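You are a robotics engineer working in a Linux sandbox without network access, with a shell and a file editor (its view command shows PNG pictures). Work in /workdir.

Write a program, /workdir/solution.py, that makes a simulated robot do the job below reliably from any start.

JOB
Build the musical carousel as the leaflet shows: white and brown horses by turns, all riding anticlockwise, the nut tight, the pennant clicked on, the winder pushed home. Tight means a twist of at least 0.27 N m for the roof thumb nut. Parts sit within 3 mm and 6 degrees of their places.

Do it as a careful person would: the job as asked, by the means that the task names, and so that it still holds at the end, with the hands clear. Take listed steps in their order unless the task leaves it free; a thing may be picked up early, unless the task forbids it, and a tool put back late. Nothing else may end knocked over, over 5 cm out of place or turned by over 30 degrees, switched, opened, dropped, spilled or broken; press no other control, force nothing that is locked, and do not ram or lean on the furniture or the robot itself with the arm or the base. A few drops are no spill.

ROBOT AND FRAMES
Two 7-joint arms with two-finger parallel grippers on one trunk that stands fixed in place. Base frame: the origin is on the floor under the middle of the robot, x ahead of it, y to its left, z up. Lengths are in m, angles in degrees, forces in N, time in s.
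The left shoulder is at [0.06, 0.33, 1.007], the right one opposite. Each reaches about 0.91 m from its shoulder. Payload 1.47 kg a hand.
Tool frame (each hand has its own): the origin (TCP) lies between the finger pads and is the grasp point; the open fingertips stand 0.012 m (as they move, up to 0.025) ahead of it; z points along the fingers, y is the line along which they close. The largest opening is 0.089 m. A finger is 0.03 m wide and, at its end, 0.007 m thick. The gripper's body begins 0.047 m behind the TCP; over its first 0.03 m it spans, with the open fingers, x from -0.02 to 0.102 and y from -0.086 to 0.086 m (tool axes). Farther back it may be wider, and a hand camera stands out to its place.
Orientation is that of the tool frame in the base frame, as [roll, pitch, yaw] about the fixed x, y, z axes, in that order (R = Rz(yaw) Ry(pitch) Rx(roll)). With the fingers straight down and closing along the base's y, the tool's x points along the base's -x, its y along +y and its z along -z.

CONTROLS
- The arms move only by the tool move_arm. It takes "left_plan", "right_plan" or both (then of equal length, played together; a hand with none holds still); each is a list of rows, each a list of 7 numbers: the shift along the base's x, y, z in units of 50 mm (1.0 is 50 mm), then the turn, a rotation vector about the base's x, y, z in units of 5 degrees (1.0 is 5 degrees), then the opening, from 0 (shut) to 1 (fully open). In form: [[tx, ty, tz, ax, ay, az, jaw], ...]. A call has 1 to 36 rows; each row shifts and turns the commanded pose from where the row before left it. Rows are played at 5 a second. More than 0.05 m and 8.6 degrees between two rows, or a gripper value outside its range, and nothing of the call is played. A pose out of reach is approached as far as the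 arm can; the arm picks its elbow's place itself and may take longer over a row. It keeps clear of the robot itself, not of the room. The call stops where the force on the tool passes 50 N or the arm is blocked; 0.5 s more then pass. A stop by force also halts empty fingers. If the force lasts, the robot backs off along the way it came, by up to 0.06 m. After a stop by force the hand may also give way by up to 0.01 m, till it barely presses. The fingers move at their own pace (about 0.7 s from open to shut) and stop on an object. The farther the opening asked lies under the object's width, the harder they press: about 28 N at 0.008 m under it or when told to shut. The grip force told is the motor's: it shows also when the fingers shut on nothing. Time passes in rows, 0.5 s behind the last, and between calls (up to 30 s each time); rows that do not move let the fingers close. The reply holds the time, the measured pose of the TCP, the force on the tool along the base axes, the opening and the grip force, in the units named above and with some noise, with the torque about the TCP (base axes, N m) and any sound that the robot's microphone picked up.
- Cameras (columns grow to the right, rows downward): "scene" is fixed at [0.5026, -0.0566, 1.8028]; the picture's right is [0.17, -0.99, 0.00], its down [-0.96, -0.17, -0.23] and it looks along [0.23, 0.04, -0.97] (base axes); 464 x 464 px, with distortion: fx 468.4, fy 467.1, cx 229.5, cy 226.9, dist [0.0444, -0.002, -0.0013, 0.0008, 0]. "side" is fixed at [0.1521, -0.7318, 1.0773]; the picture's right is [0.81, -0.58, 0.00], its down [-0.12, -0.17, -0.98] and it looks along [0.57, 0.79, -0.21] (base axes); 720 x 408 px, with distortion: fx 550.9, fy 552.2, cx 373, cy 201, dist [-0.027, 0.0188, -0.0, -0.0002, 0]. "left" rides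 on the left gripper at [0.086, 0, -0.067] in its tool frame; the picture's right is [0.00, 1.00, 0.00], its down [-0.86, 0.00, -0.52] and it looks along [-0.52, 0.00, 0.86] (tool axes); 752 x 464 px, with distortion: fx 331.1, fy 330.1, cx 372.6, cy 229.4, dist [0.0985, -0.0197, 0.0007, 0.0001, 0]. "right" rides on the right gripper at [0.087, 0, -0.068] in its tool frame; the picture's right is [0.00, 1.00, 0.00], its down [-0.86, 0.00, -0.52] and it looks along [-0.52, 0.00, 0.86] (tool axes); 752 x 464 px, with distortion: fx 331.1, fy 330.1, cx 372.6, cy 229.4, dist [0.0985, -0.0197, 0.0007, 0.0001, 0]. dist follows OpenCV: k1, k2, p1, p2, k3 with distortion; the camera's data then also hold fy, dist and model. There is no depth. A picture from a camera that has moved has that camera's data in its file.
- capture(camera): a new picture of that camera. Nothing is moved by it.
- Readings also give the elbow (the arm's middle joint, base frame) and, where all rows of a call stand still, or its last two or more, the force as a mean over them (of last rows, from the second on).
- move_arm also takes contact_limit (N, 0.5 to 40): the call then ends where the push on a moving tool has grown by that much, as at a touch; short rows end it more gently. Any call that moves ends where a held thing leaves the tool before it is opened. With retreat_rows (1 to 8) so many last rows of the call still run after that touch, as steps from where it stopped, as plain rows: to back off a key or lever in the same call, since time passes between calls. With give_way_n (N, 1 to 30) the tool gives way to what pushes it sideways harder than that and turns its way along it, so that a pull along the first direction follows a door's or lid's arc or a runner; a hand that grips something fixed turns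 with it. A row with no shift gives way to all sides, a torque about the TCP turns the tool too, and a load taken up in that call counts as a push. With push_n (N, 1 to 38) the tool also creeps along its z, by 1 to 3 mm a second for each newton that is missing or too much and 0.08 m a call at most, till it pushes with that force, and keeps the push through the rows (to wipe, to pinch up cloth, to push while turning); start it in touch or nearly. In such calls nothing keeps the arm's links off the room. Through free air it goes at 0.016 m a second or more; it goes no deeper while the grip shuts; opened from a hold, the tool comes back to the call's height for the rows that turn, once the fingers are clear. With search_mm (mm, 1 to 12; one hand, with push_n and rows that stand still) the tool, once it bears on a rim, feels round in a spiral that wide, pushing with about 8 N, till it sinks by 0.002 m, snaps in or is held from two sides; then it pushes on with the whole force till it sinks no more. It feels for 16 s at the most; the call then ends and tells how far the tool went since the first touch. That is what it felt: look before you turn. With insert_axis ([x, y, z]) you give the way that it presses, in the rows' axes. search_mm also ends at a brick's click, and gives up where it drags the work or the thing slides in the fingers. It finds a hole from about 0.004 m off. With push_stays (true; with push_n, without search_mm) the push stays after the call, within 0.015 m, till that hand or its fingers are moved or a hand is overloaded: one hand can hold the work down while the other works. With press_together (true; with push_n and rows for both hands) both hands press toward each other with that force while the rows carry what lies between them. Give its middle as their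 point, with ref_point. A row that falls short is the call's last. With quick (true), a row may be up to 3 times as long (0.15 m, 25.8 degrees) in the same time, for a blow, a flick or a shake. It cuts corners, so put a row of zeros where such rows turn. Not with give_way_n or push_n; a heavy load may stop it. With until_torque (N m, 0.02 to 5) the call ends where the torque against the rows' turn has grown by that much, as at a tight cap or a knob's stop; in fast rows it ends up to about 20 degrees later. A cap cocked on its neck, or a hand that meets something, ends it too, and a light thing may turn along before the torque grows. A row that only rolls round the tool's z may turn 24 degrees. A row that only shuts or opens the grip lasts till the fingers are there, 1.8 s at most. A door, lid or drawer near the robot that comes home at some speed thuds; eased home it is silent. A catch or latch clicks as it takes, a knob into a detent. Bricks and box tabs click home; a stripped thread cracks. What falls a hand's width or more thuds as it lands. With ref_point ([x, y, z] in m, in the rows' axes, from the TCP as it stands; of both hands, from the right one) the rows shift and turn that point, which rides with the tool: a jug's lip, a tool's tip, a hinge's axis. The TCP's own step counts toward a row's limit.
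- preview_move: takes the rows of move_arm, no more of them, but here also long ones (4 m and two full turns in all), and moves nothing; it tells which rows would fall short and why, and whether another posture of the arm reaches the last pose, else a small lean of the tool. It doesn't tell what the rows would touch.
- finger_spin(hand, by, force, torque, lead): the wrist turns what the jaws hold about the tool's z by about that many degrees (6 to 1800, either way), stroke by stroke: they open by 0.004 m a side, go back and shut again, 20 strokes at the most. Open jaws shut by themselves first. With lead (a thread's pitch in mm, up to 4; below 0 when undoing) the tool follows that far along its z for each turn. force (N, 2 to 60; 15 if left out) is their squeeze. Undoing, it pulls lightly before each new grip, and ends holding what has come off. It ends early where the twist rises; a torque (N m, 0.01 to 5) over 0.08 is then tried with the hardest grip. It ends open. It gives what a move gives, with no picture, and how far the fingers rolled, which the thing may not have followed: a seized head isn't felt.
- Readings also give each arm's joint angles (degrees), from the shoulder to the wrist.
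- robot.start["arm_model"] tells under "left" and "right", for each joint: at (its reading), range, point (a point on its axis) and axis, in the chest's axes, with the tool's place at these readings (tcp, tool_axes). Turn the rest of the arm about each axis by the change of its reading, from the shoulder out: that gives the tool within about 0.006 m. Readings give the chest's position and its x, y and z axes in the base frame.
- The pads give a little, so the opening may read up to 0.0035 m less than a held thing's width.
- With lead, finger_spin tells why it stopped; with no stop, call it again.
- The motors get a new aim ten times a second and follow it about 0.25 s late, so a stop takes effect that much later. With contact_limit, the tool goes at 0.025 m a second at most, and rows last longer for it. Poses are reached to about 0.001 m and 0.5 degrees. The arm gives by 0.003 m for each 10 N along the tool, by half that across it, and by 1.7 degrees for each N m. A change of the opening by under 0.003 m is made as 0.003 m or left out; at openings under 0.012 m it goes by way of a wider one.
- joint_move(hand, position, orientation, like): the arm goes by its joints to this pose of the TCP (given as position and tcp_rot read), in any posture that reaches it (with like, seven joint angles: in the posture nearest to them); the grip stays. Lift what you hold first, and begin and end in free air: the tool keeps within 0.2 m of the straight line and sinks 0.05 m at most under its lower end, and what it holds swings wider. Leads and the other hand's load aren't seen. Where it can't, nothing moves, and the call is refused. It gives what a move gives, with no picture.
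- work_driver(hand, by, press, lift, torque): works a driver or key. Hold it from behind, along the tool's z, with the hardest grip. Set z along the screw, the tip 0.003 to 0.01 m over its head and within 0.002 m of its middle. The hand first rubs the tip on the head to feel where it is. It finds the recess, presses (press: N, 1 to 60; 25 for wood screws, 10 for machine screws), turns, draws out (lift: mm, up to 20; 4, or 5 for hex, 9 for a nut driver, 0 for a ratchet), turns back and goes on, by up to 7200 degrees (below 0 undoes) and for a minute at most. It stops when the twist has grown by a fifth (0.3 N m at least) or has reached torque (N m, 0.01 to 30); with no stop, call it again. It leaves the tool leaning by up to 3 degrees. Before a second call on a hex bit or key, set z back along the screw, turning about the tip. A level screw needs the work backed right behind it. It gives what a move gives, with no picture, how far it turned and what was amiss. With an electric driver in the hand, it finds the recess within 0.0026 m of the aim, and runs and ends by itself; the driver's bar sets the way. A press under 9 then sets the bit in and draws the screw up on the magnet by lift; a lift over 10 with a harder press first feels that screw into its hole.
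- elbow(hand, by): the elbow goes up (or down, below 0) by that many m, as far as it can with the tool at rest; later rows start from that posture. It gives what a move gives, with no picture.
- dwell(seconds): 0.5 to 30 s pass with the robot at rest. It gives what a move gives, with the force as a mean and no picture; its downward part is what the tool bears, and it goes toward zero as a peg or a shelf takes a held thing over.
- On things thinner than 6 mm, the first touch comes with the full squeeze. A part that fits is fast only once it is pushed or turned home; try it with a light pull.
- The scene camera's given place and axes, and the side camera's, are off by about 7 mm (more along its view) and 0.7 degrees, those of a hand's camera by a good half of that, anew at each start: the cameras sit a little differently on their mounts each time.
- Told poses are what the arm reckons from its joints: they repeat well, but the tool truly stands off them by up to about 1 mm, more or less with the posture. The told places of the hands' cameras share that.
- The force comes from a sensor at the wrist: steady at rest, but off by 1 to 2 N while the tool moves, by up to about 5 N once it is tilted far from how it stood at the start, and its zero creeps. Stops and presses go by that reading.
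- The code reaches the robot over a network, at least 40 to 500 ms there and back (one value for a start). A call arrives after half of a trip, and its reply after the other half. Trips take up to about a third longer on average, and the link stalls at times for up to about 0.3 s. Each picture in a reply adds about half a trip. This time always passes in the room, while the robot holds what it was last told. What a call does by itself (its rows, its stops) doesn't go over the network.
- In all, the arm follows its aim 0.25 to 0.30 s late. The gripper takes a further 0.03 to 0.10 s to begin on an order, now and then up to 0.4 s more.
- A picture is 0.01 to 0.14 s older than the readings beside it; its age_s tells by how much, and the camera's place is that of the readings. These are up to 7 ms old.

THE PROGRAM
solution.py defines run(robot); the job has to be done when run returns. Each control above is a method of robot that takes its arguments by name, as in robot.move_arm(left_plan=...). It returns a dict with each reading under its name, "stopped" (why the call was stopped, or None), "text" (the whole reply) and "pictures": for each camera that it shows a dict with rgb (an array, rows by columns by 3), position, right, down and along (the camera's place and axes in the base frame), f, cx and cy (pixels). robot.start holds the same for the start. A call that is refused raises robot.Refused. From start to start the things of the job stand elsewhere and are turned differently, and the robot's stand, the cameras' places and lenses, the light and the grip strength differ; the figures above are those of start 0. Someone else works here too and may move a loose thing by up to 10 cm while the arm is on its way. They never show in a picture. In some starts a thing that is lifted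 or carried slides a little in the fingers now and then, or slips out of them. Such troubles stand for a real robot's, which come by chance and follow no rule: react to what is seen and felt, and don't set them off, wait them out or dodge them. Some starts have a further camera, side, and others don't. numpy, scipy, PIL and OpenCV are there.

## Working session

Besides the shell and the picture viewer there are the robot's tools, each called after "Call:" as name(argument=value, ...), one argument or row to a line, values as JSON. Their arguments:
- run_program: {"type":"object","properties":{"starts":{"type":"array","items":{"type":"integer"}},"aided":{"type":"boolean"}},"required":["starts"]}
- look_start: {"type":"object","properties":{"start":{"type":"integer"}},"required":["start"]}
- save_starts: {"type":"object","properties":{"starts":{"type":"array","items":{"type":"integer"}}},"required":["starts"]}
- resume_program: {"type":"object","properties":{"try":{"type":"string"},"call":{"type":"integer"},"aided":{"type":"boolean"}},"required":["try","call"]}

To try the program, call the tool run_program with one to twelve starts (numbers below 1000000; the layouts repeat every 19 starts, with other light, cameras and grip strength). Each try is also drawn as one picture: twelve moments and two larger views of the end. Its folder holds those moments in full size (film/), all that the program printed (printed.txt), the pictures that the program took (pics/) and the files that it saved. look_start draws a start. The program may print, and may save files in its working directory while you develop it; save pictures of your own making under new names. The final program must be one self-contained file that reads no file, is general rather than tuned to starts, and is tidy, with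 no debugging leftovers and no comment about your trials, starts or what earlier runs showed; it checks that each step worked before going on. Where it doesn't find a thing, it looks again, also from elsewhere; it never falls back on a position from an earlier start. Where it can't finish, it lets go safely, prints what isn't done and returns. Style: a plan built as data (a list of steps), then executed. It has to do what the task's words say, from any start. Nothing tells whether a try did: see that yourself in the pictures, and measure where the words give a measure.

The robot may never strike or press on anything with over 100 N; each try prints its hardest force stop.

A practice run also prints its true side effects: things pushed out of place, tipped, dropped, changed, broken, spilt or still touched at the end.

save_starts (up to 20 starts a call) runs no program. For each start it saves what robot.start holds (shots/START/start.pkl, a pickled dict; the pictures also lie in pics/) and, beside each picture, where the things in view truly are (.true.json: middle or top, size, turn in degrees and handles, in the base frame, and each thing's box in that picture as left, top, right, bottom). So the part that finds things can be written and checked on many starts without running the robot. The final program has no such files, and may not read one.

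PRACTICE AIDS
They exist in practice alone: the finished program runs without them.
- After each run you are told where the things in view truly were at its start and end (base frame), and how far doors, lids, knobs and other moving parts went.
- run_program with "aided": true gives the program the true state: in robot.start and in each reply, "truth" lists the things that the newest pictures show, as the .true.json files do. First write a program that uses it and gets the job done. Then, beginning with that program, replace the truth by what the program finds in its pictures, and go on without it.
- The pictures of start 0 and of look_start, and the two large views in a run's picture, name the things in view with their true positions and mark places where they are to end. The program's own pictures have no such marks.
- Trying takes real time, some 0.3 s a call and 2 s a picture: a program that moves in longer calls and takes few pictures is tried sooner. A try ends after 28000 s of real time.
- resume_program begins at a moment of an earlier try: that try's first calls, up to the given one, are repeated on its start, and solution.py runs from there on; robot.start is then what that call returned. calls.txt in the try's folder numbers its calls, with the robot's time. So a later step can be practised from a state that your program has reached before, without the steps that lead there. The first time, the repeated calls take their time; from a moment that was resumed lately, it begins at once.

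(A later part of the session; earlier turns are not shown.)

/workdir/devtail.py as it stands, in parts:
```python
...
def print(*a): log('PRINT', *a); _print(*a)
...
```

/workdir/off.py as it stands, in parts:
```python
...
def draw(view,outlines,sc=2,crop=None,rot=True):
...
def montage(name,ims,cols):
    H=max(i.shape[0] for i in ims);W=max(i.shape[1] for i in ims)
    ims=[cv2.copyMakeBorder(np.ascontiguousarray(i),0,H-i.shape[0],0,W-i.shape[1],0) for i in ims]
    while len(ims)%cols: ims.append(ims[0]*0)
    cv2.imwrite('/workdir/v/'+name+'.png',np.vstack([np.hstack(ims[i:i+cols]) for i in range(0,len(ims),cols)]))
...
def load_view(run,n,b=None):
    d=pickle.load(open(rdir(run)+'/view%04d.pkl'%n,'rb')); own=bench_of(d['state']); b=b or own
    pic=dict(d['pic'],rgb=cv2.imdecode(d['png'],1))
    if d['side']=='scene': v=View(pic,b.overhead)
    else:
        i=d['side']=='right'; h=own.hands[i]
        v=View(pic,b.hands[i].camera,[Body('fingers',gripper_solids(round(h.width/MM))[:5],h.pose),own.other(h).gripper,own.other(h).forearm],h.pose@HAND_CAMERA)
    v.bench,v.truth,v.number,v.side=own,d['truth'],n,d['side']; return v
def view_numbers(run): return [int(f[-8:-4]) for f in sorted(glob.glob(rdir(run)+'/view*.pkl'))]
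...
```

```bash
cd /workdir && grep -n "" runs/058_start153/log.txt | sed -n '/#772 /,/#795 /p' | cut -c1-170 | cut -d: -f2-; python - <<'E'
from off import *
run='58.153'; ns=view_numbers(run); print([n for n in ns if 775<n<795 or 835<n<850 or 890<n<912])
pick=[n for n in ns if 780<n<792][:4]+[n for n in ns if 894<n<910][:4]
montage('x',[draw(load_view(run,n),[],0.5,None,False) for n in pick],4); print(pick)
E
```

```text
 #772 move_ r n2 t2540 p[670.8 -222.9 778. ] r[179.7 -28.6 -99. ] F[-0.6 -1.1 0.2] T[0.17 -0.07 0.03] w39.4 g0 q[26 54 -11 70 -17 71 125]
 #773 move_ r n2 t2541 p[669.6 -221.8 777.8] r[179.7 -28.6 -99. ] F[-0.7 -0.9 0.2] T[0.14 -0.08 0.04] w39.4 g0 q[26 54 -11 70 -17 71 125]
 #774 move_ r n2 t2543 p[669.9 -223.1 778.9] r[179.7 -28.6 -99. ] F[-0.8 -0.9 0.2] T[0.15 -0.09 0.04] w39.4 g0 q[26 54 -11 70 -17 71 125]
 #775 move_ r n2 t2544 p[670.9 -222.9 777.9] r[179.7 -28.6 -99. ] F[-0.7 -0.8 0.3] T[0.14 -0.08 0.03] w39.4 g0 q[26 54 -11 70 -17 71 125]
 #776 move_ r n2 t2546 p[670.7 -221.7 778.1] r[179.7 -28.6 -99. ] F[-0.4 -0.7 0.6] M[-0.55 -0.8 0.49] T[0.12 -0.1 0.03] w25.5 g28 q[26 54 -11 70 -17 71 125]
 #777 move_ r n4 t2547 p[670.3 -222.5 802.8] r[179.7 -28.5 -99. ] F[-1. -0.9 -0.4] T[0.15 -0.1 0.04] w25.5 g28 q[26 52 -12 70 -17 74 124]
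 #778 move_ r n18 t2552 p[642.3 -301.8 824.6] r[-179.3 59.3 -89.9] F[0.6 -6.5 0.9] M[1.08 -6.56 0.96] T[-0.27 -0.1 -0.11] w25.2 g28 q[-32 47 21 89 44 71 50]
 #779 move_ l n36 t2561 p[508. -286.4 874.3] r[-179.7 30.1 179.9] F[1.2 -0.3 -1. ] T[0.05 0.07 0.05] w88.7 g0 q[ 75 60 -30 55 -1 54 -117]
 #780 move_ l n1 t2562 p[508. -286.1 874.4] r[-179.6 30.1 -180. ] F[1.1 -0.2 -0.9] M[1.09 -0.31 -0.93] T[0.05 0.07 0.05] w88.7 g0 q[ 75 60 -30 55 -1 54 -117]
CHECKPOINT 780 lined column cpu 103
 #781 capture right
 #782 capture left
REFIT [0.48 0.8 ]
SIGHT [-9.71 -0.17 1.71 | -0.26 10.42 yaw 0.01] base [0.00 -0.00 0.00 | 0.00 0.00 yaw -0.00] [0.79, 0.84, 0.81, 0.96]
 #783 move_ r n3 t2566 p[640.3 -294.7 817.1] r[178.9 70.8 -91.1] F[-1.2 -4.4 1.6] T[-0.14 0.02 -0.1 ] w25.2 g28 q[-35 55 23 84 48 78 48]
 #784 move_ r n2 t2567 p[641.7 -295.4 815.3] r[178.5 70.9 -91.2] F[-0.5 -1.6 0.1] T[0. -0.03 -0.13] w25.2 g28 q[-35 56 23 83 48 79 48]
 #785 move_ r n2 t2568 p[642.1 -298.6 816.4] r[178.4 70.9 -91.4] F[-0.8 -1.2 -0.1] T[0.01 -0.04 -0.15] w25.2 g28 q[-35 56 23 83 48 79 48]
 #786 move_ r n5 {'contact_limit': 2.5} t2570 p[642.2 -298.5 814.8] r[178.4 70.9 -91.3] F[-0.4 -1. 0.3] T[0.04 -0.02 -0.1 ] w25.2 g28 q[-35 56 23 83 48 79 48] STOP st
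AT [-0.13 -0.07 0.61 | 0.27 -0.54 yaw 0.26]
 #787 move_ r n2 t2571 p[642.2 -298.5 814.8] r[178.4 70.9 -91.3] F[-0.7 -1.2 0.3] M[-0.49 -1.27 0.28] T[0.02 -0.03 -0.13] w37.1 g0 q[-35 56 23 83 48 79 48]
 #788 move_ r n7 t2574 p[641.9 -355.2 834.1] r[178.4 70.9 -91.3] F[-0.6 -1.3 0.2] M[-0.67 -1.36 0.24] T[0.04 -0.02 -0.12] w37.1 g0 q[-38 57 21 76 45 86 50]
 #789 capture left
 #790 capture right
REFIT [0.26 0.23 0.22 0.24 0.24 0.24 0.22 0.25 0.23 0.24 0.24 0.24 0.25 0.23 0.28 0.27 0.23 0.23 0.23 0.23 0.23 0.23 0.23 0.23]
CHECKPOINT 790 trouble cpu 106
CHECKPOINT 790 trouble cpu 106
PRINT Once more, since the column didn't stay as it was set down.
 #791 move_ l n2 t2578 p[508. -286.1 874.4] r[-179.6 30.1 -180. ] F[1.4 0.2 -1. ] M[1.33 0.12 -1.02] T[-0.01 0.09 0.02] w88.7 g0 q[ 75 60 -30 55 -1 54 -117]
 #792 move_ r n2 t2580 p[641.9 -355.2 834.4] r[178.5 70.9 -91. ] F[-0.5 -1.5 0.3] M[-0.51 -1.27 0.24] T[0.03 -0.02 -0.11] w45.2 g0 q[-38 58 21 76 45 87 50]
 #793 move_ l n36 t2588 p[500.7 481.1 1032.8] r[-179.9 -0.1 59.9] F[1.5 0. -0.7] T[-0.01 0.19 -0.01] w88.7 g0 q[ 74 18 -102 108 18 76 27]
 #794 move_ l n1 t2589 p[500.6 480.9 1032.6] r[-179.9 -0.1 59.8] F[1.2 0.1 -0.7] M[1.28 0.05 -0.66] T[-0.01 0.16 -0.01] w88.7 g0 q[ 74 18 -102 108 18 76 27]
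 #795 joint l n0 t2592 p[499.9 480.2 1029.9] r[-180. -0.1 59.9] F[1.2 0.5 -0.8] T[-0.08 0.16 -0.01] w88.7 g0 q[-17 -3 -2 110 0 73 41]
[781, 782, 789, 790, 836, 837, 894, 895, 906, 907]
[781, 782, 789, 790, 895, 906, 907]
```

View /workdir/v/x.png

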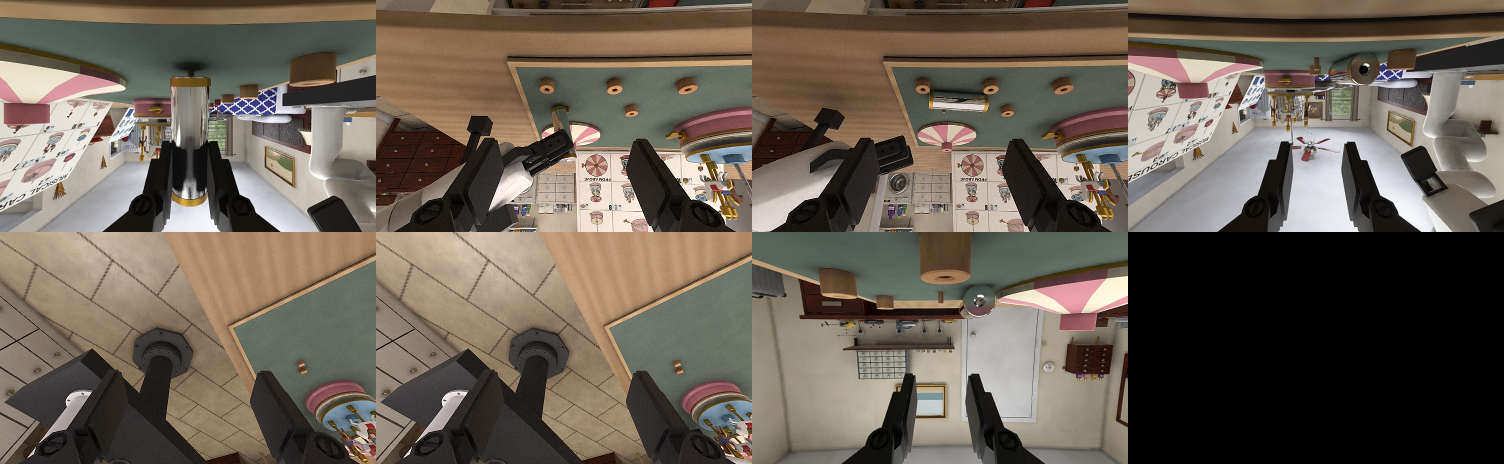

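```bash
cd /workdir && ls && wc -l src/* && diff -r old/src_055 src
```

```text
build.py
col.py
colours.pkl
dev.py
devtail.py
dims.py
dims_src.py
e1.py
e2.py
e3.py
e4.py
e5.py
ed.py
exp
fin.py
fit004.pkl
hs.py
lg.sh
lint.py
mk.sh
off.py
old
pics
pics_pos.py
runs
sg.py
sh.py
sheet.py
shots
si.py
solution.py
src
st.sh
start0
sw.py
t10.py
t11.py
t12.py
t13.py
t14.py
t15.py
t16.py
t17.py
t18.py
t19.py
t2.py
t20.py
t21.py
t22.py
t23.py
t24.py
t25.py
t26.py
t27.py
t28.py
t29.py
t30.py
t31.py
t32.py
t33.py
t34.py
t35.py
t36.py
t37.py
t38.py
t39.py
t40.py
t41.py
t42.py
t43.py
t44.py
t5.py
t6.py
t7.py
t8.py
t9.py
tl.py
tr.py
v
vw.py
   270 src/a_geom.py
   138 src/b_kit.py
   395 src/c_vision.py
   329 src/d_arm.py
   303 src/e_bench.py
   143 src/f_grip.py
   607 src/g_steps.py
    54 src/y_plan.py
    32 src/z_run.py
  2271 total
diff -r old/src_055/c_vision.py src/c_vision.py
276c276
<     Telling marks are those that show which way the body is turned.
---
>     Telling marks are those that show which way the body is turned.  A polished end looks silver only when it is up.
284c284
<         plain = ~np.isin(colour, (ANY, MIRROR, HOLE))
---
>         plain = ~np.isin(colour, (ANY, MIRROR, HOLE)) & ((colour != SILVER) | (tilt_of(lie) < 30))
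322,323c322,323
<     def guesses(self, body, lie, grid, yaws, count=3):
<         """The best supported poses of the body, lying so at one of a grid of places."""
---
>     def guesses(self, body, lie, grid, yaws, count=3, veers=()):
>         """The best supported poses of the body, lying so at one of a grid of places; `veers` refine their yaws."""
338c338
<             fine, yaw = self.scan(points, colours, around, yaws if count > 1 else turned[best] + np.arange(-5, 6, 5))
---
>             fine, yaw = self.scan(points, colours, around, np.add(turned[best], veers) if veers else yaws)
diff -r old/src_055/e_bench.py src/e_bench.py
203,204c203,206
<         guesses = [guess for drop in {0, round(spot[2] - FELT_HEIGHT, 2)} for lie in part.lies()
<                    for guess in search.guesses(part, lie, around - drop * UP, np.arange(0, 360.0, 15), count=1)]
---
>         lies, yaws = list(part.lies()), np.arange(0, 360.0, 15)
>         guesses = [guess for drop in {0, round(spot[2] - FELT_HEIGHT, 2)} for lie in lies
>                    for guess in search.guesses(part, lie, around - drop * UP, yaws, min(4, 1 + 20 // len(lies)),
>                                                veers=(-5, 0, 5))]
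```

```bash
cd /workdir && cat src/g_steps.py
```

```text
# ---------------------------------------------------------------- the steps

PITCH, THREAD = 1 * MM, 6.6 * MM
SNUG, TIGHT, AMPLE = 0.12, 0.27, 0.36
HEAVIEST = 3
CENTRED, RIDING = (6, 6, 3), (10, 10, 4)
PLATFORM_SEAT = shift(z=55 * MM) @ turn(z=-90)
LEAN_FORWARD = shift(z=6 * MM) @ turn(y=2.5, z=-0.3) @ shift(z=-6 * MM)
LAG = 1.5


@dataclass
class Step:
    """An action on a part, whose seat is entered for `depth` mm against `way`; both are in the base's frame.

    Once it sits, the hand turns with it about the base's axis by `wheel` degrees.
    """
    action: Callable
    part: str
    base: str
    seat: np.ndarray
    depth: float
    grips: list
    way: tuple = (0, 0, 1)
    wheel: int = 0

    def __str__(self):
        return f"{self.action.__name__.replace('_', ' ')} the {self.part}"

    def seats(self, part, base):
        """The seat with its cost, turned in ways that make no difference to the part; best as it came."""
        lying = yaw_of(part.pose) - yaw_of(base.pose @ self.seat if part.parent else base.pose)
        nearest = lying - wrap(lying, part.period) if part.period else lying
        return [(6 * abs(count), self.seat @ turn(z=nearest + count * (part.period or 30)))
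                for count in ((0, -1, 1) if part.period < 360 else (0,))]

    def before(self, seat, gap=6):
        """The part's pose `gap` mm short of where it begins to go in."""
        return shift(*np.array(self.way) * (self.depth + gap) * MM) @ seat


class Detour(Step):
    """Sets a part down on the board so that it can be taken better; its `seat` is a list of costs and poses."""

    def seats(self, part, base):
        return [(cost, inv(base.pose) @ pose) for cost, pose in self.seat]


class Detours:
    """Ways to get a part that lies awkwardly to where its step can take it."""

    YAWS = range(-150, 181, 30)

    def __init__(self, bench, step):
        self.bench, self.step, self.part = bench, step, bench.named(step.part)
        self.others = [thing for thing in bench.things[1:] if thing is not self.part]
        self.tree = KDTree(np.concatenate([apply(thing.pose, thing.surface)[:, :2] for thing in self.others]))
        self.home = bench.board.pose if self.part.home is None else self.part.home
        places, self.spots = bench.felt_grid(-0.05, 0.01).reshape(-1, 3)[:, :2], []
        nearby = bench.edge + 0.14, self.part.middle[1]
        room = np.minimum(self.tree.query(places)[0], 0.1) - np.abs(places - nearby) @ (0.25, 0.06)
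        room[norm(places - self.part.middle[:2]) < 0.04] = -1
        for _ in range(8):
            self.spots.append(shift(*(places[room.argmax()] - self.home[:2, 3])) @ self.home)
            room[norm(places - self.spots[-1][:2, 3]) < 0.08] = -1

    def best(self):
        """A step that sets it upright, or else gets it into the open, best where it can be set upright from."""
        for step in filter(self.possible, self.upright()):
            return step
        laying, lying = self.in_the_open(), self.part.pose
        if not choose_grip(self.bench, laying, self.bench.hands):
            return replace(laying, action=Task.rake)
        for step in filter(self.possible, (replace(laying, seat=[seat]) for seat in laying.seat)):
            self.part.pose = step.seat[0][1]
            promising = any(map(self.possible, self.upright()))
            self.part.pose = lying
            if promising:
                return step
        return laying

    def possible(self, step):
        """Whether a hand has a grip for the step, and a free way to carry the part."""
        bench, part, choice = self.bench, self.part, choose_grip(self.bench, step, self.bench.hands)
        if not choice:
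            return False
        hand, grip, seat = map(copy, choice)
        hand.told, hand.width = LIFT @ part.pose @ grip.tool, grip.width
        hand.held = Body(part.name, part.solids, inv(grip.tool))
        goal = hand.bringing(bench.named(step.base).pose @ step.before(seat))
        return hand.route(goal, bench.obstacles(choice[0], [part, *bench.hands]), bench.edge) is not None

    def handy(self, spot):
        """Whether its own step could take the part from this spot."""
        lying, self.part.pose = self.part.pose, spot
        choice, self.part.pose = choose_grip(self.bench, self.step, self.bench.hands), lying
        return bool(choice)

    def tipped(self, angle):
        """The part resting on the felt, tipped by the angle toward where it is tipped now."""
        return self.part.resting(turn(*angle * unit(np.cross(self.part.pose[2, :3], UP))))

    def to(self, seats, depth=0):
        return Detour(Task.set_down, self.part.name, "board", seats, depth, grips_as_it_lies(self.part))

    def to_felt(self, seats):
        return self.to([(cost, seat) for cost, seat in seats
                        if self.tree.query(apply(seat, self.part.surface)[:, :2])[0].min() > 8 * MM])

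    def upright(self):
        """Steps that bring a horse into a holder or its socket, and other parts to where they are handy."""
        part, tilt = self.part, tilt_of(self.part.pose)
        feet = np.array([thing.pose[:3, 3] for thing in self.others if isinstance(thing, Part) and not thing.fallen])
        free = [stand.pose @ shift(z=part.raised) for stand in self.bench.stands
                if stand.solids is part.stand and norm(feet - stand.pose[:3, 3]).min() > 0.01]
        if part.stand is HOLDER:
            yield self.to([(abs(yaw) / 45, pose @ turn(z=yaw)) for pose in free for yaw in self.YAWS], depth=13)
            yield replace(self.step, action=Task.set_in, grips=grips_as_it_lies(part), wheel=0)
        else:
            yield self.to([(0, pose) for pose in free if self.handy(pose)])
            leans = [lean for lean in (0, 8, 16, 24) if lean <= tilt / 2] + [90] * int(tilt > 140)
            spots = filter(self.handy, (self.home, *self.spots))
            seats = [(abs(yaw) / 45 * (part.period == 360) + 3 * norm((spot - self.home)[:3, 3]), spot @ turn(z=yaw))
                     for spot, yaw in product(spots, self.YAWS) if part.period < 360 or self.handy(spot @ turn(z=yaw))]
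            yield self.to_felt((cost + min(lean, 50) / 10, seat @ self.tipped(lean))
                               for cost, seat in seats for lean in leans)

    def in_the_open(self):
        lie = self.tipped(90 * (tilt_of(self.part.pose) > 30))
        return self.to_felt((2 + rank / 4, spot @ turn(z=yaw) @ lie) for rank, spot in enumerate(self.spots)
                            for yaw in self.YAWS)


class Task:
    """One go at a step, which may use the share `leeway` of the job's tolerances."""

    def __init__(self, bench, step, leeway=1.0):
        self.bench, self.step, self.leeway = bench, step, leeway
        self.part, self.base, self.drum = map(bench.named, (step.part, step.base, "drum"))
        self.seat, self.hand, self.watcher, self.grip, self.came_from = step.seat, None, None, None, None
        self.roll = 0

    @property
    def goal(self):
        return self.base.pose @ self.seat

    @property
    def way(self):
        return self.base.pose[:3, :3] @ self.step.way

    @property
    def to_go(self):
        return (self.part.pose[:3, 3] - self.goal[:3, 3]) @ self.way

    @property
    def entered(self):
        beside = norm((self.part.pose - self.goal)[:3, 3] - self.to_go * self.way)
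        return beside < 5 * MM and self.to_go < (self.step.depth - 4) * MM

    def advance(self, distance, **options):
        return self.hand.move(shift(*-self.way * distance) @ self.hand.pose, **options)

    def before(self, gap=6):
        """The tool's pose that has the part `gap` mm short of where it begins to go in."""
        return self.hand.bringing(self.base.pose @ self.step.before(self.seat, gap))

    def attempt(self):
        for part in (self.drum, self.part):
            if part.pose is None:
                raise Trouble(f"the {part.name} is not to be found")
        try:
            self.step.action(self)
        except Trouble:
            checkpoint("trouble")
            with suppress(Trouble):
                self.give_up()
            raise

    # ------------------------------------------------------------ taking and leaving

    def unroll(self):
        """Notes how a winder is rolled in its bush, and takes it as level so that the fingers come to it level."""
        if self.step.seat is IN_BUSH and self.part.parent:
            self.roll = max(self.roll, wrap(rotvec(self.part.local)[0], 180), key=abs)
            self.part.local = shift(self.to_go) @ IN_BUSH

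    def ready_winder(self):
        """Levels the winder if it is in its bush, since the fingers may miss the lower wing of a rolled one."""
        for _ in range(3 if self.bench.named("winder").parent else 0):
            with suppress(Shortfall):
                return Task(self.bench, LEVEL_WINDER).attempt()

    def choose(self, *hands):
        self.unroll()
        choice = choose_grip(self.bench, self.step, hands)
        if not choice:
            raise NoGrip(f"no hand can take the {self.part.name} as it lies")
        self.hand, self.grip, self.seat = choice
        self.watcher = self.bench.other(self.hand)
        log("STEP", self.step, self.hand.side, "heading %.0f tilt %.0f" % (heading_of(self.grip.tool), 180 - tilt_of(self.grip.tool)), fmt(self.grip.tool))

    def reach(self):
        """Looks at the part from near, and brings the open fingers round it; gives the force on the free hand."""
        bench, hand, part, grip = self.bench, self.hand, self.part, self.grip
        if not self.watcher.held:
            bench.park(self.watcher)
        hand.opening = max(grip.wide, 0.05)
        bench.travel(hand, part.pose @ grip.tool @ BACK_OFF)
        was = part.pose
        view = bench.look(hand, part, self.drum)
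        log("TAKE", part.name, fmt(inv(was) @ part.pose), "err", fmt(inv(hand.told) @ hand.pose), scores(bench, [view])); near(part)
        bench.expect_all_in_place([view])
        self.unroll()
        hand.opening = grip.wide
        hand.move(part.pose @ grip.tool @ shift(z=-0.035), pace=0.01)
        idle = hand.read("force")
        if not hand.feel(part.pose @ grip.tool):
            raise Trouble(f"the fingers met something beside the {part.name}")
        hand.settle(part.pose @ grip.tool)
        return idle

    def squeeze(self):
        self.hand.jaws(self.grip.shut)
        if self.hand.slack or not -4 * MM < self.hand.width - self.grip.width < 2.5 * MM:
            raise Trouble(f"the fingers didn't get hold of the {self.part.name}")

    def grasp(self):
        """Takes hold of the part; gives the force on the free hand."""
        idle = self.reach()
        self.squeeze()
        self.hand.held, self.hand.gripped = self.part, self.hand.width
        return idle

    def lift(self):
        """Lifts the part by the first of a few ways that is free, or else by the freest.

        A horse is leant away from the table's edge, so that it topples inward should it be lost;
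        what has fallen may have to be drawn out from under the carousel first.
        """
        hand, part, foot = self.hand, self.part, self.part.pose[:3, 3]
        points = self.bench.obstacles(hand, self.bench.stands)
        outward = unit((foot - self.drum.pose[:3, 3]) * (1, 1, 0))
        leans = (16, 10, 0) if part.stand is HOLDER and not part.fallen else (0,)
        ways = [[shift(*foot + out * outward + share * (LIFT[2, 3] + lean * MM / 4) * UP)
                 @ turn(y=lean * share ** 1.5) @ shift(*-foot) @ hand.pose for share in (0.25, 0.5, 0.75, 1)]
                for out, lean in product((0, 8 * MM * part.fallen), leans)]

        def freedom(poses):
            joints = hand.chain.posture(poses[-1])
            gaps = [hand.clearance(pose, hand.width, points, joints, hand.load) for pose in poses]
            return min(4 * MM, *gaps) - (joints is None)

        hand.move(*max(ways, key=freedom), pace=0.012)

    def carry(self):
        """Takes the part and brings it before its seat, where the other hand looks on."""
        idle = self.grasp()
        hand, part = self.hand, self.part
        off = inv(hand.pose) @ part.pose @ self.grip.tool
        self.came_from, part.parent = part.pose, hand
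        part.local = shift(off[0, 3], 0, off[2, 3]) @ turn(y=rotvec(off)[1]) @ inv(self.grip.tool)
        if not self.entered:
            self.lift()
            if (idle - hand.read("force"))[2] > HEAVIEST:
                raise Trouble(f"the {part.name} is caught on something")
            self.bench.travel(hand, self.before())
        self.bench.watch(self.watcher, part.pose[:3, 3])
        checkpoint("lined " + part.name)

    def fetch(self):
        """Chooses a grip and carries the part; one that lies awkwardly is first set down better."""
        for _ in range(4):
            with suppress(NoGrip):
                self.choose(*self.bench.hands)
                return self.carry()
            if self.part.parent:
                self.judge(0)
            Task(self.bench, Detours(self.bench, self.step).best()).attempt()
        raise Trouble(f"the {self.part.name} can't be set upright")

    def let_go(self):
        self.hand.held = None
        self.hand.jaws(self.grip.loose)
        self.hand.move(self.hand.pose @ BACK_OFF, pace=0.015, pause=2)

    def leave(self, **limits):
        """Lets go and checks in the pictures that the part sits in its place."""
        self.part.attach(self.base)
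        self.let_go()
        if not self.seen_seated():
            raise Trouble(f"the {self.part.name} isn't to be seen in its place")
        self.judge(self.leeway, **limits)

    def seen_seated(self, presumed=False):
        """Finds the part in its seat with both hands' cameras; if it isn't there, it counts as loose."""
        bench, part, believed = self.bench, self.part, self.part.pose
        part.parent, part.local = self.base, self.step.seat
        views = bench.look_with(bench.hands, self.base)
        refit(views, part, bench.things)
        for _ in range(2):
            fit(views, [part], [Free(part, 2, (2, 2, 4 * bool(part.period)))], bench.things, (6, 3, 2))
        log("LEFT", part.name, fmt(inv(self.step.seat) @ part.local), scores(bench, views)); near(part, self.base)
        if has_gone(views, part, bench.things) if presumed else agreement(views, part, bench.things) < SEEN:
            part.parent, part.local = None, believed
        return bool(part.parent)

    def inspect(self):
        """Looks for the part in its seat from two sides."""
        for hand in self.bench.hands:
            self.bench.watch(hand, apply(self.goal, self.part.surface.mean(axis=0)))
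        return self.seen_seated(presumed=self.part.parent is self.base)

    def take_stock(self):
        """After a mishap: frees the hands, looks for the part in its seat and then over all the board."""
        self.bench.stand_back()
        if self.drum.pose is not None:
            self.inspect()
            self.bench.stand_back()
        self.bench.review()

    def judge(self, leeway, shifts=3, turns=6):
        """Holds the part against a share of these limits: mm along its own axes, and degrees about them."""
        off = inv(self.step.seat) @ self.part.local
        distance, angle = off[:3, 3] / MM, rotvec(off)
        share = max(norm(distance / shifts), norm(angle / turns))
        if share > leeway:
            raise Shortfall(f"the {self.part.name} sits {norm(distance):.1f} mm and {norm(angle):.1f} degrees off",
                            bearable=share < 1)

    def give_up(self):
        """Sets a part that is still held down where it came from, unless it is in its seat already."""
        hand, part = self.hand, self.part
        if hand and part.parent is hand:
            try:
                if not self.entered and self.withdraw(0.012):
                    with suppress(Trouble):
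                        self.bench.park(self.watcher)
                        self.bench.travel(hand, hand.bringing(shift(z=0.02) @ self.came_from))
                    if hand.held:
                        hand.feel(shift(z=(self.came_from - part.pose)[2, 3]) @ hand.pose)
            finally:
                part.attach(None)
                part.doubted = True

    # ------------------------------------------------------------ finding the way in

    def sight(self):
        """Finds the held part and its base in the pictures of both hands."""
        bench, part, base = self.bench, self.part, self.base
        was, base_was = part.local, base.pose
        views = bench.look_with((self.hand, self.watcher))
        refit(views, part, bench.things)
        fit(views, [base], [base.free(0.3)], bench.things, (10, 6, 3))
        fit(views, [part, base], [part.free(0.5), base.free(0.3), Free(views[1], 0.3, 0)], bench.things, (3, 2))
        log("SIGHT", fmt(inv(was) @ part.local), "base", fmt(inv(base_was) @ base.pose), [round(float(agreement([v], p, bench.things)), 2) for p in (part, base) for v in views]); near(part)

    def line_up(self):
        """Brings the part right before the mouth of its seat, or square with it if it is in already."""
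        hand = self.hand
        self.sight()
        if hand.clearance(hand.bringing(self.goal), hand.width, self.bench.obstacles(hand, [self.watcher])) < -MM:
            raise Trouble(f"the {self.part.name} has shifted too far in the fingers")
        gap = self.to_go / MM - self.step.depth if self.entered else 2.5
        hand.settle(self.before(gap), self.part.local[:3, 3])

    def enter(self):
        """Sets the part into the mouth of its seat; where it lands on the rim, aims anew and feels round."""
        for tries in range(1, 13):
            self.line_up()
            if not self.entered:
                self.advance(self.to_go - (self.step.depth - 4.7) * MM, pace=0.0015, contact_limit=1.5, pause=1)
            log("PECK", fmt(inv(self.goal) @ self.part.pose))
            balks = 0
            while balks < 3 and self.to_go > (self.step.depth - 4) * MM:
                before = self.to_go
                self.advance(1.3 * MM, pace=0.0007)
                balks += before - self.to_go < 0.5 * MM
                log("COAX", fmt(inv(self.goal) @ self.part.pose), self.hand.read("force"))
            if tries % 4 == 0 and self.to_go > (self.step.depth - 2.5) * MM:
                self.hand.play([STILL] * 2, push_n=2, search_mm=3, insert_axis=(-self.way).tolist())
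                log("SEARCH", fmt(inv(self.goal) @ self.part.pose))
            if self.entered:
                return
            self.withdraw((self.step.depth + 6) * MM - self.to_go)
        raise Trouble(f"the {self.part.name} doesn't find its way in")

    def withdraw(self, distance):
        """Draws the part back from its seat; tells whether it came freely."""
        goal = shift(*self.way * distance) @ self.hand.pose
        self.advance(-2 * MM, pause=1)
        return self.hand.feel(goal)

    def lower(self):
        """Slides the part on till it touches its seat."""
        for _ in range(8):
            if self.to_go > 0.015:
                self.advance(min(self.to_go - 0.008, 0.06), pace=0.005, contact_limit=2.5, pause=2)
        for gap in (0, 1.5, 1.5, 2.5, 3.5, 3.5):
            if self.to_go < gap * MM:
                return
            self.advance(min(self.to_go, 0.015) + 3 * MM, pace=0.002, contact_limit=2.5, pause=2)
            log("AT", fmt(inv(self.goal) @ self.part.pose))
        raise Trouble(f"the {self.part.name} sticks short of its seat")

    def twist(self, angle, axis, spin=8.0, pause=3, **options):
        """Turns the hand clockwise about the upright through a point."""
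        count = int(np.ceil(abs(angle) / spin))
        return self.hand.play([[0, 0, 0, 0, 0, -angle / count / 5]] * count + [STILL] * pause,
                              ref_point=(axis - self.hand.pose[:3, 3]).tolist(), **options)

    # ------------------------------------------------------------ the actions

    def set_in(self):
        self.fetch()
        self.enter()
        self.lower()
        self.leave()

    def set_down(self):
        """Stands a part in a holder or sets it on the felt, and finds how it has settled there."""
        bench, part = self.bench, self.part
        self.choose(*bench.hands)
        self.carry()
        if self.step.depth:
            self.enter()
        else:
            self.line_up()
        self.lower()
        part.attach(None)
        part.fallen = tilt_of(part.pose) > 45
        if 5 < tilt_of(self.goal) < 45:
            part.pose = shift(*part.pose[:2, 3], bench.board.pose[2, 3]) @ turn(z=yaw_of(part.pose))
        self.let_go()
        views = [bench.look(each) for each in bench.hands]
        if refit(views, part, bench.things) < SEEN:
            raise Trouble(f"the {part.name} didn't stay as it was set down")
        log("DOWN", part.name, fmt(part.pose), scores(bench, views)); near(part)

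    def rake(self):
        """Pushes a part that no grip fits toward the open, where it has to be found anew."""
        bench, part = self.bench, self.part
        hand, start, end = choose_rake(bench, part)
        bench.park(bench.other(hand))
        hand.opening = 0
        bench.travel(hand, start @ BACK_OFF)
        bench.look(hand, part, self.drum)
        hand.move(start @ shift(z=-0.035), pace=0.01)
        part.doubted = True
        if hand.feel(start):
            hand.move(end, pace=0.003, contact_limit=4)
        hand.move(shift(*(start - end)[:3, 3] / 10) @ hand.pose @ BACK_OFF, pace=0.005, contact_limit=4)
        raise Trouble(f"the {part.name} had to be pushed clear")

    def push_home(self):
        """Slides the winder in by small steps, till the light drum gives way with it."""
        self.ready_winder()
        self.fetch()
        for _ in range(4):
            if not self.entered:
                self.line_up()
            while self.to_go > -0.7 * MM:
                before, stride = self.to_go, np.clip(self.to_go + MM, 2 * MM, 3.5 * MM)
                self.advance(stride, pace=0.0009, pause=1)
                self.bench.look(self.watcher, self.drum)
                log("AT", fmt(inv(self.goal) @ self.part.pose), fmt(self.drum.pose))
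                if before - self.to_go < stride / 4:
                    break
            if self.to_go < 5 * MM:
                return self.leave(turns=30)
            self.advance(self.to_go - (self.step.depth + 6) * MM, pace=0.005, pause=2)
        raise Trouble("the winder doesn't find its way in")

    def mount(self):
        """Sets a horse in and by it turns the platform square with the drum.

        It is left leaning forward in its socket, since one that leans sideways swings round in time;
        the platform lags by as many degrees as make up for that lean.
        """
        self.fetch()
        self.enter()
        self.lower()
        hand, platform = self.hand, self.base
        while platform.wheeled < self.step.wheel:
            self.twist(-30, platform.pose[:3, 3], spin=1.2, pause=0)
            platform.local, platform.wheeled = platform.local @ turn(z=30), platform.wheeled + 30
        self.sight()
        log("ASKEW", fmt(platform.local), fmt(inv(self.goal) @ self.part.pose))
        platform.local = shift(*platform.local[:2, 3]) @ PLATFORM_SEAT @ turn(z=platform.wheeled - LAG)
        hand.settle(hand.bringing(self.goal @ LEAN_FORWARD), self.part.local[:3, 3])
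        self.leave(turns=RIDING)

    def straighten(self):
        """Mounts a horse anew if it has swung round while the others were mounted."""
        if not self.inspect():
            raise Trouble(f"the {self.part.name} has left its socket")
        try:
            self.judge(self.leeway, turns=RIDING)
        except Shortfall:
            self.mount()

    def screw_on(self):
        """Starts the nut on its thread and runs it down, stroke by stroke, till it is snug."""
        self.fetch()
        hand, nut, seated = self.hand, self.part, self.goal[2, 3]
        pressing = dict(push_n=5, insert_axis=[0, 0, -1], until_torque=SNUG)
        self.enter()
        place = shift(z=min(self.to_go, THREAD)) @ self.goal
        axis, stroke = place[:3, 3], easy_stroke(hand, place, self.grip, 96)
        log("STROKE", axis * 1000, [round(heading_of(place @ p)) for p in stroke]); checkpoint("on thread")
        stops = bool(self.twist(-self.step.wheel, axis, spin=2.5, **pressing))
        hand.held, nut.parent, nut.local = None, self.drum, shift(z=axis[2] - seated) @ self.seat
        for _ in range(40):
            hand.jaws(self.grip.loose)
            hand.move(shift(z=3 * MM) @ hand.pose, pause=1)
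            if stops > 2 * (axis[2] > seated + 2.5 * MM):
                log("SNUG", axis * 1000, fmt(self.drum.pose))
                return self.leave(shifts=CENTRED)
            hand.circle(axis, place @ stroke[-1])
            self.squeeze()
            start, spin = hand.pose, 8 if axis[2] > seated + 1.5 * MM else 3
            if self.twist(6 * len(stroke) - 6, axis, spin, **pressing):
                stops += 1
                continue
            # The hand gives way to the nut, so the stroke's fixed point is the spindle's true place.
            motion, stops = hand.pose @ inv(start), 0
            axis[:2] += 0.7 * np.linalg.solve(np.eye(2) - motion[:2, :2], (apply(motion, axis) - axis)[:2])
            axis[2] = max(axis[2] + PITCH * yaw_of(motion) / 360, seated)
        raise Trouble("the nut doesn't come snug")

    def wring(self, axis):
        """Twists the nut by small steps, till the fingers have slipped by one of its flats; gives the torque."""
        hand, idle, twists = self.hand, [], [0]
        for _ in range(4):
            hand.play([STILL])
            idle.append(hand.torque_about(axis))
        hand.jaws(0)
        while 3 * len(twists) <= -self.step.wheel and np.mean(twists[-2:]) < AMPLE:
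            self.twist(3, axis, pause=0)
            twists.append(hand.torque_about(axis) - np.mean(idle))
        log("TWISTS", np.array(twists), hand.read("grip_force"))
        self.twist(-2, axis, pause=0)
        hand.jaws(self.grip.wide)
        return np.convolve(twists, (0.5, 0.5)).max()

    def follow(self):
        """Keeps the held winder home in a drum that creeps away from the hand."""
        behind = (self.hand.pose - self.goal @ self.grip.tool)[:3, 3] @ self.way
        if behind > 2.5 * MM:
            self.advance(behind - MM, pace=0.002, pause=1)

    def tighten(self):
        """Twists the nut tight, while the other hand holds the drum by its winder."""
        self.ready_winder()
        steady, nut, peaks = Task(self.bench, HOLD_WINDER), self.part, []
        steady.choose(*self.bench.hands)
        steady.grasp()
        self.choose(steady.watcher)
        self.reach()
        for _ in range(24):
            peaks.append(self.wring(nut.pose[:3, 3]))
            self.bench.look(self.hand, self.drum)
            steady.follow()
            self.hand.circle(nut.pose[:3, 3], nut.pose @ self.grip.tool)
            firm = sum(peak > 2 * SNUG for peak in peaks)
            if firm == 3 or max(peaks) >= AMPLE - 0.03 * (firm == 2):
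                break
        steady.let_go()
        self.leave(shifts=CENTRED)
        if max(peaks) < TIGHT:
            raise Shortfall(f"the fingers slip on the nut at {max(peaks):.2f} N m")

    def click_on(self):
        """Presses on the pennant's shoulder, harder each time, till it is heard to snap on."""
        self.choose(*self.bench.hands)
        self.reach()
        self.bench.watch(self.watcher, self.part.pose[:3, 3])
        hand = self.hand
        hand.jaws(self.grip.width)
        self.advance(6 * MM, pace=0.0015, contact_limit=2, pause=1)
        for force in (15, 27, 38, 38):
            hand.play([STILL] * 10, push_n=force, insert_axis=[0, 0, -1])
            clicked = any("snap" in each.heard for each in self.bench.hands)
            log("PRESS", force, clicked)
            if clicked:
                break
        hand.move(shift(z=0.004 + force * 0.7 * MM) @ hand.pose, pace=0.01, pause=1)
        hand.move(self.part.pose @ self.grip.tool, pace=0.005, contact_limit=2)
        self.leave(shifts=CENTRED)
        if not clicked:
            raise Shortfall("the pennant doesn't click")

    def level(self):
        """Nudges the winder's wings level with both fingers' slanting ends; wings on end are tipped over first."""
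        self.choose(*self.bench.hands)
        self.reach()
        self.bench.watch(self.watcher, self.part.pose[:3, 3])
        start = self.hand.pose
        if abs(self.roll) > 45:
            aside = shift(*self.goal[:3, 1] * np.sign(self.roll) * 14 * MM)
            self.advance(7 * MM, pace=0.001, contact_limit=2.5)
            self.hand.move(aside @ self.hand.pose, pace=0.001, contact_limit=2.5, pause=1)
            self.hand.move(aside @ start, start, pace=0.002, pause=1)
        self.advance(16 * MM, pace=0.001, contact_limit=2.5, pause=1)
        log("LEVEL", (self.hand.pose - start)[:3, 3] * 1000, self.hand.read("force"))
        self.hand.move(shift(z=8 * MM) @ self.hand.pose, pace=0.002)
        self.leave(turns=(5, 30, 30))
```

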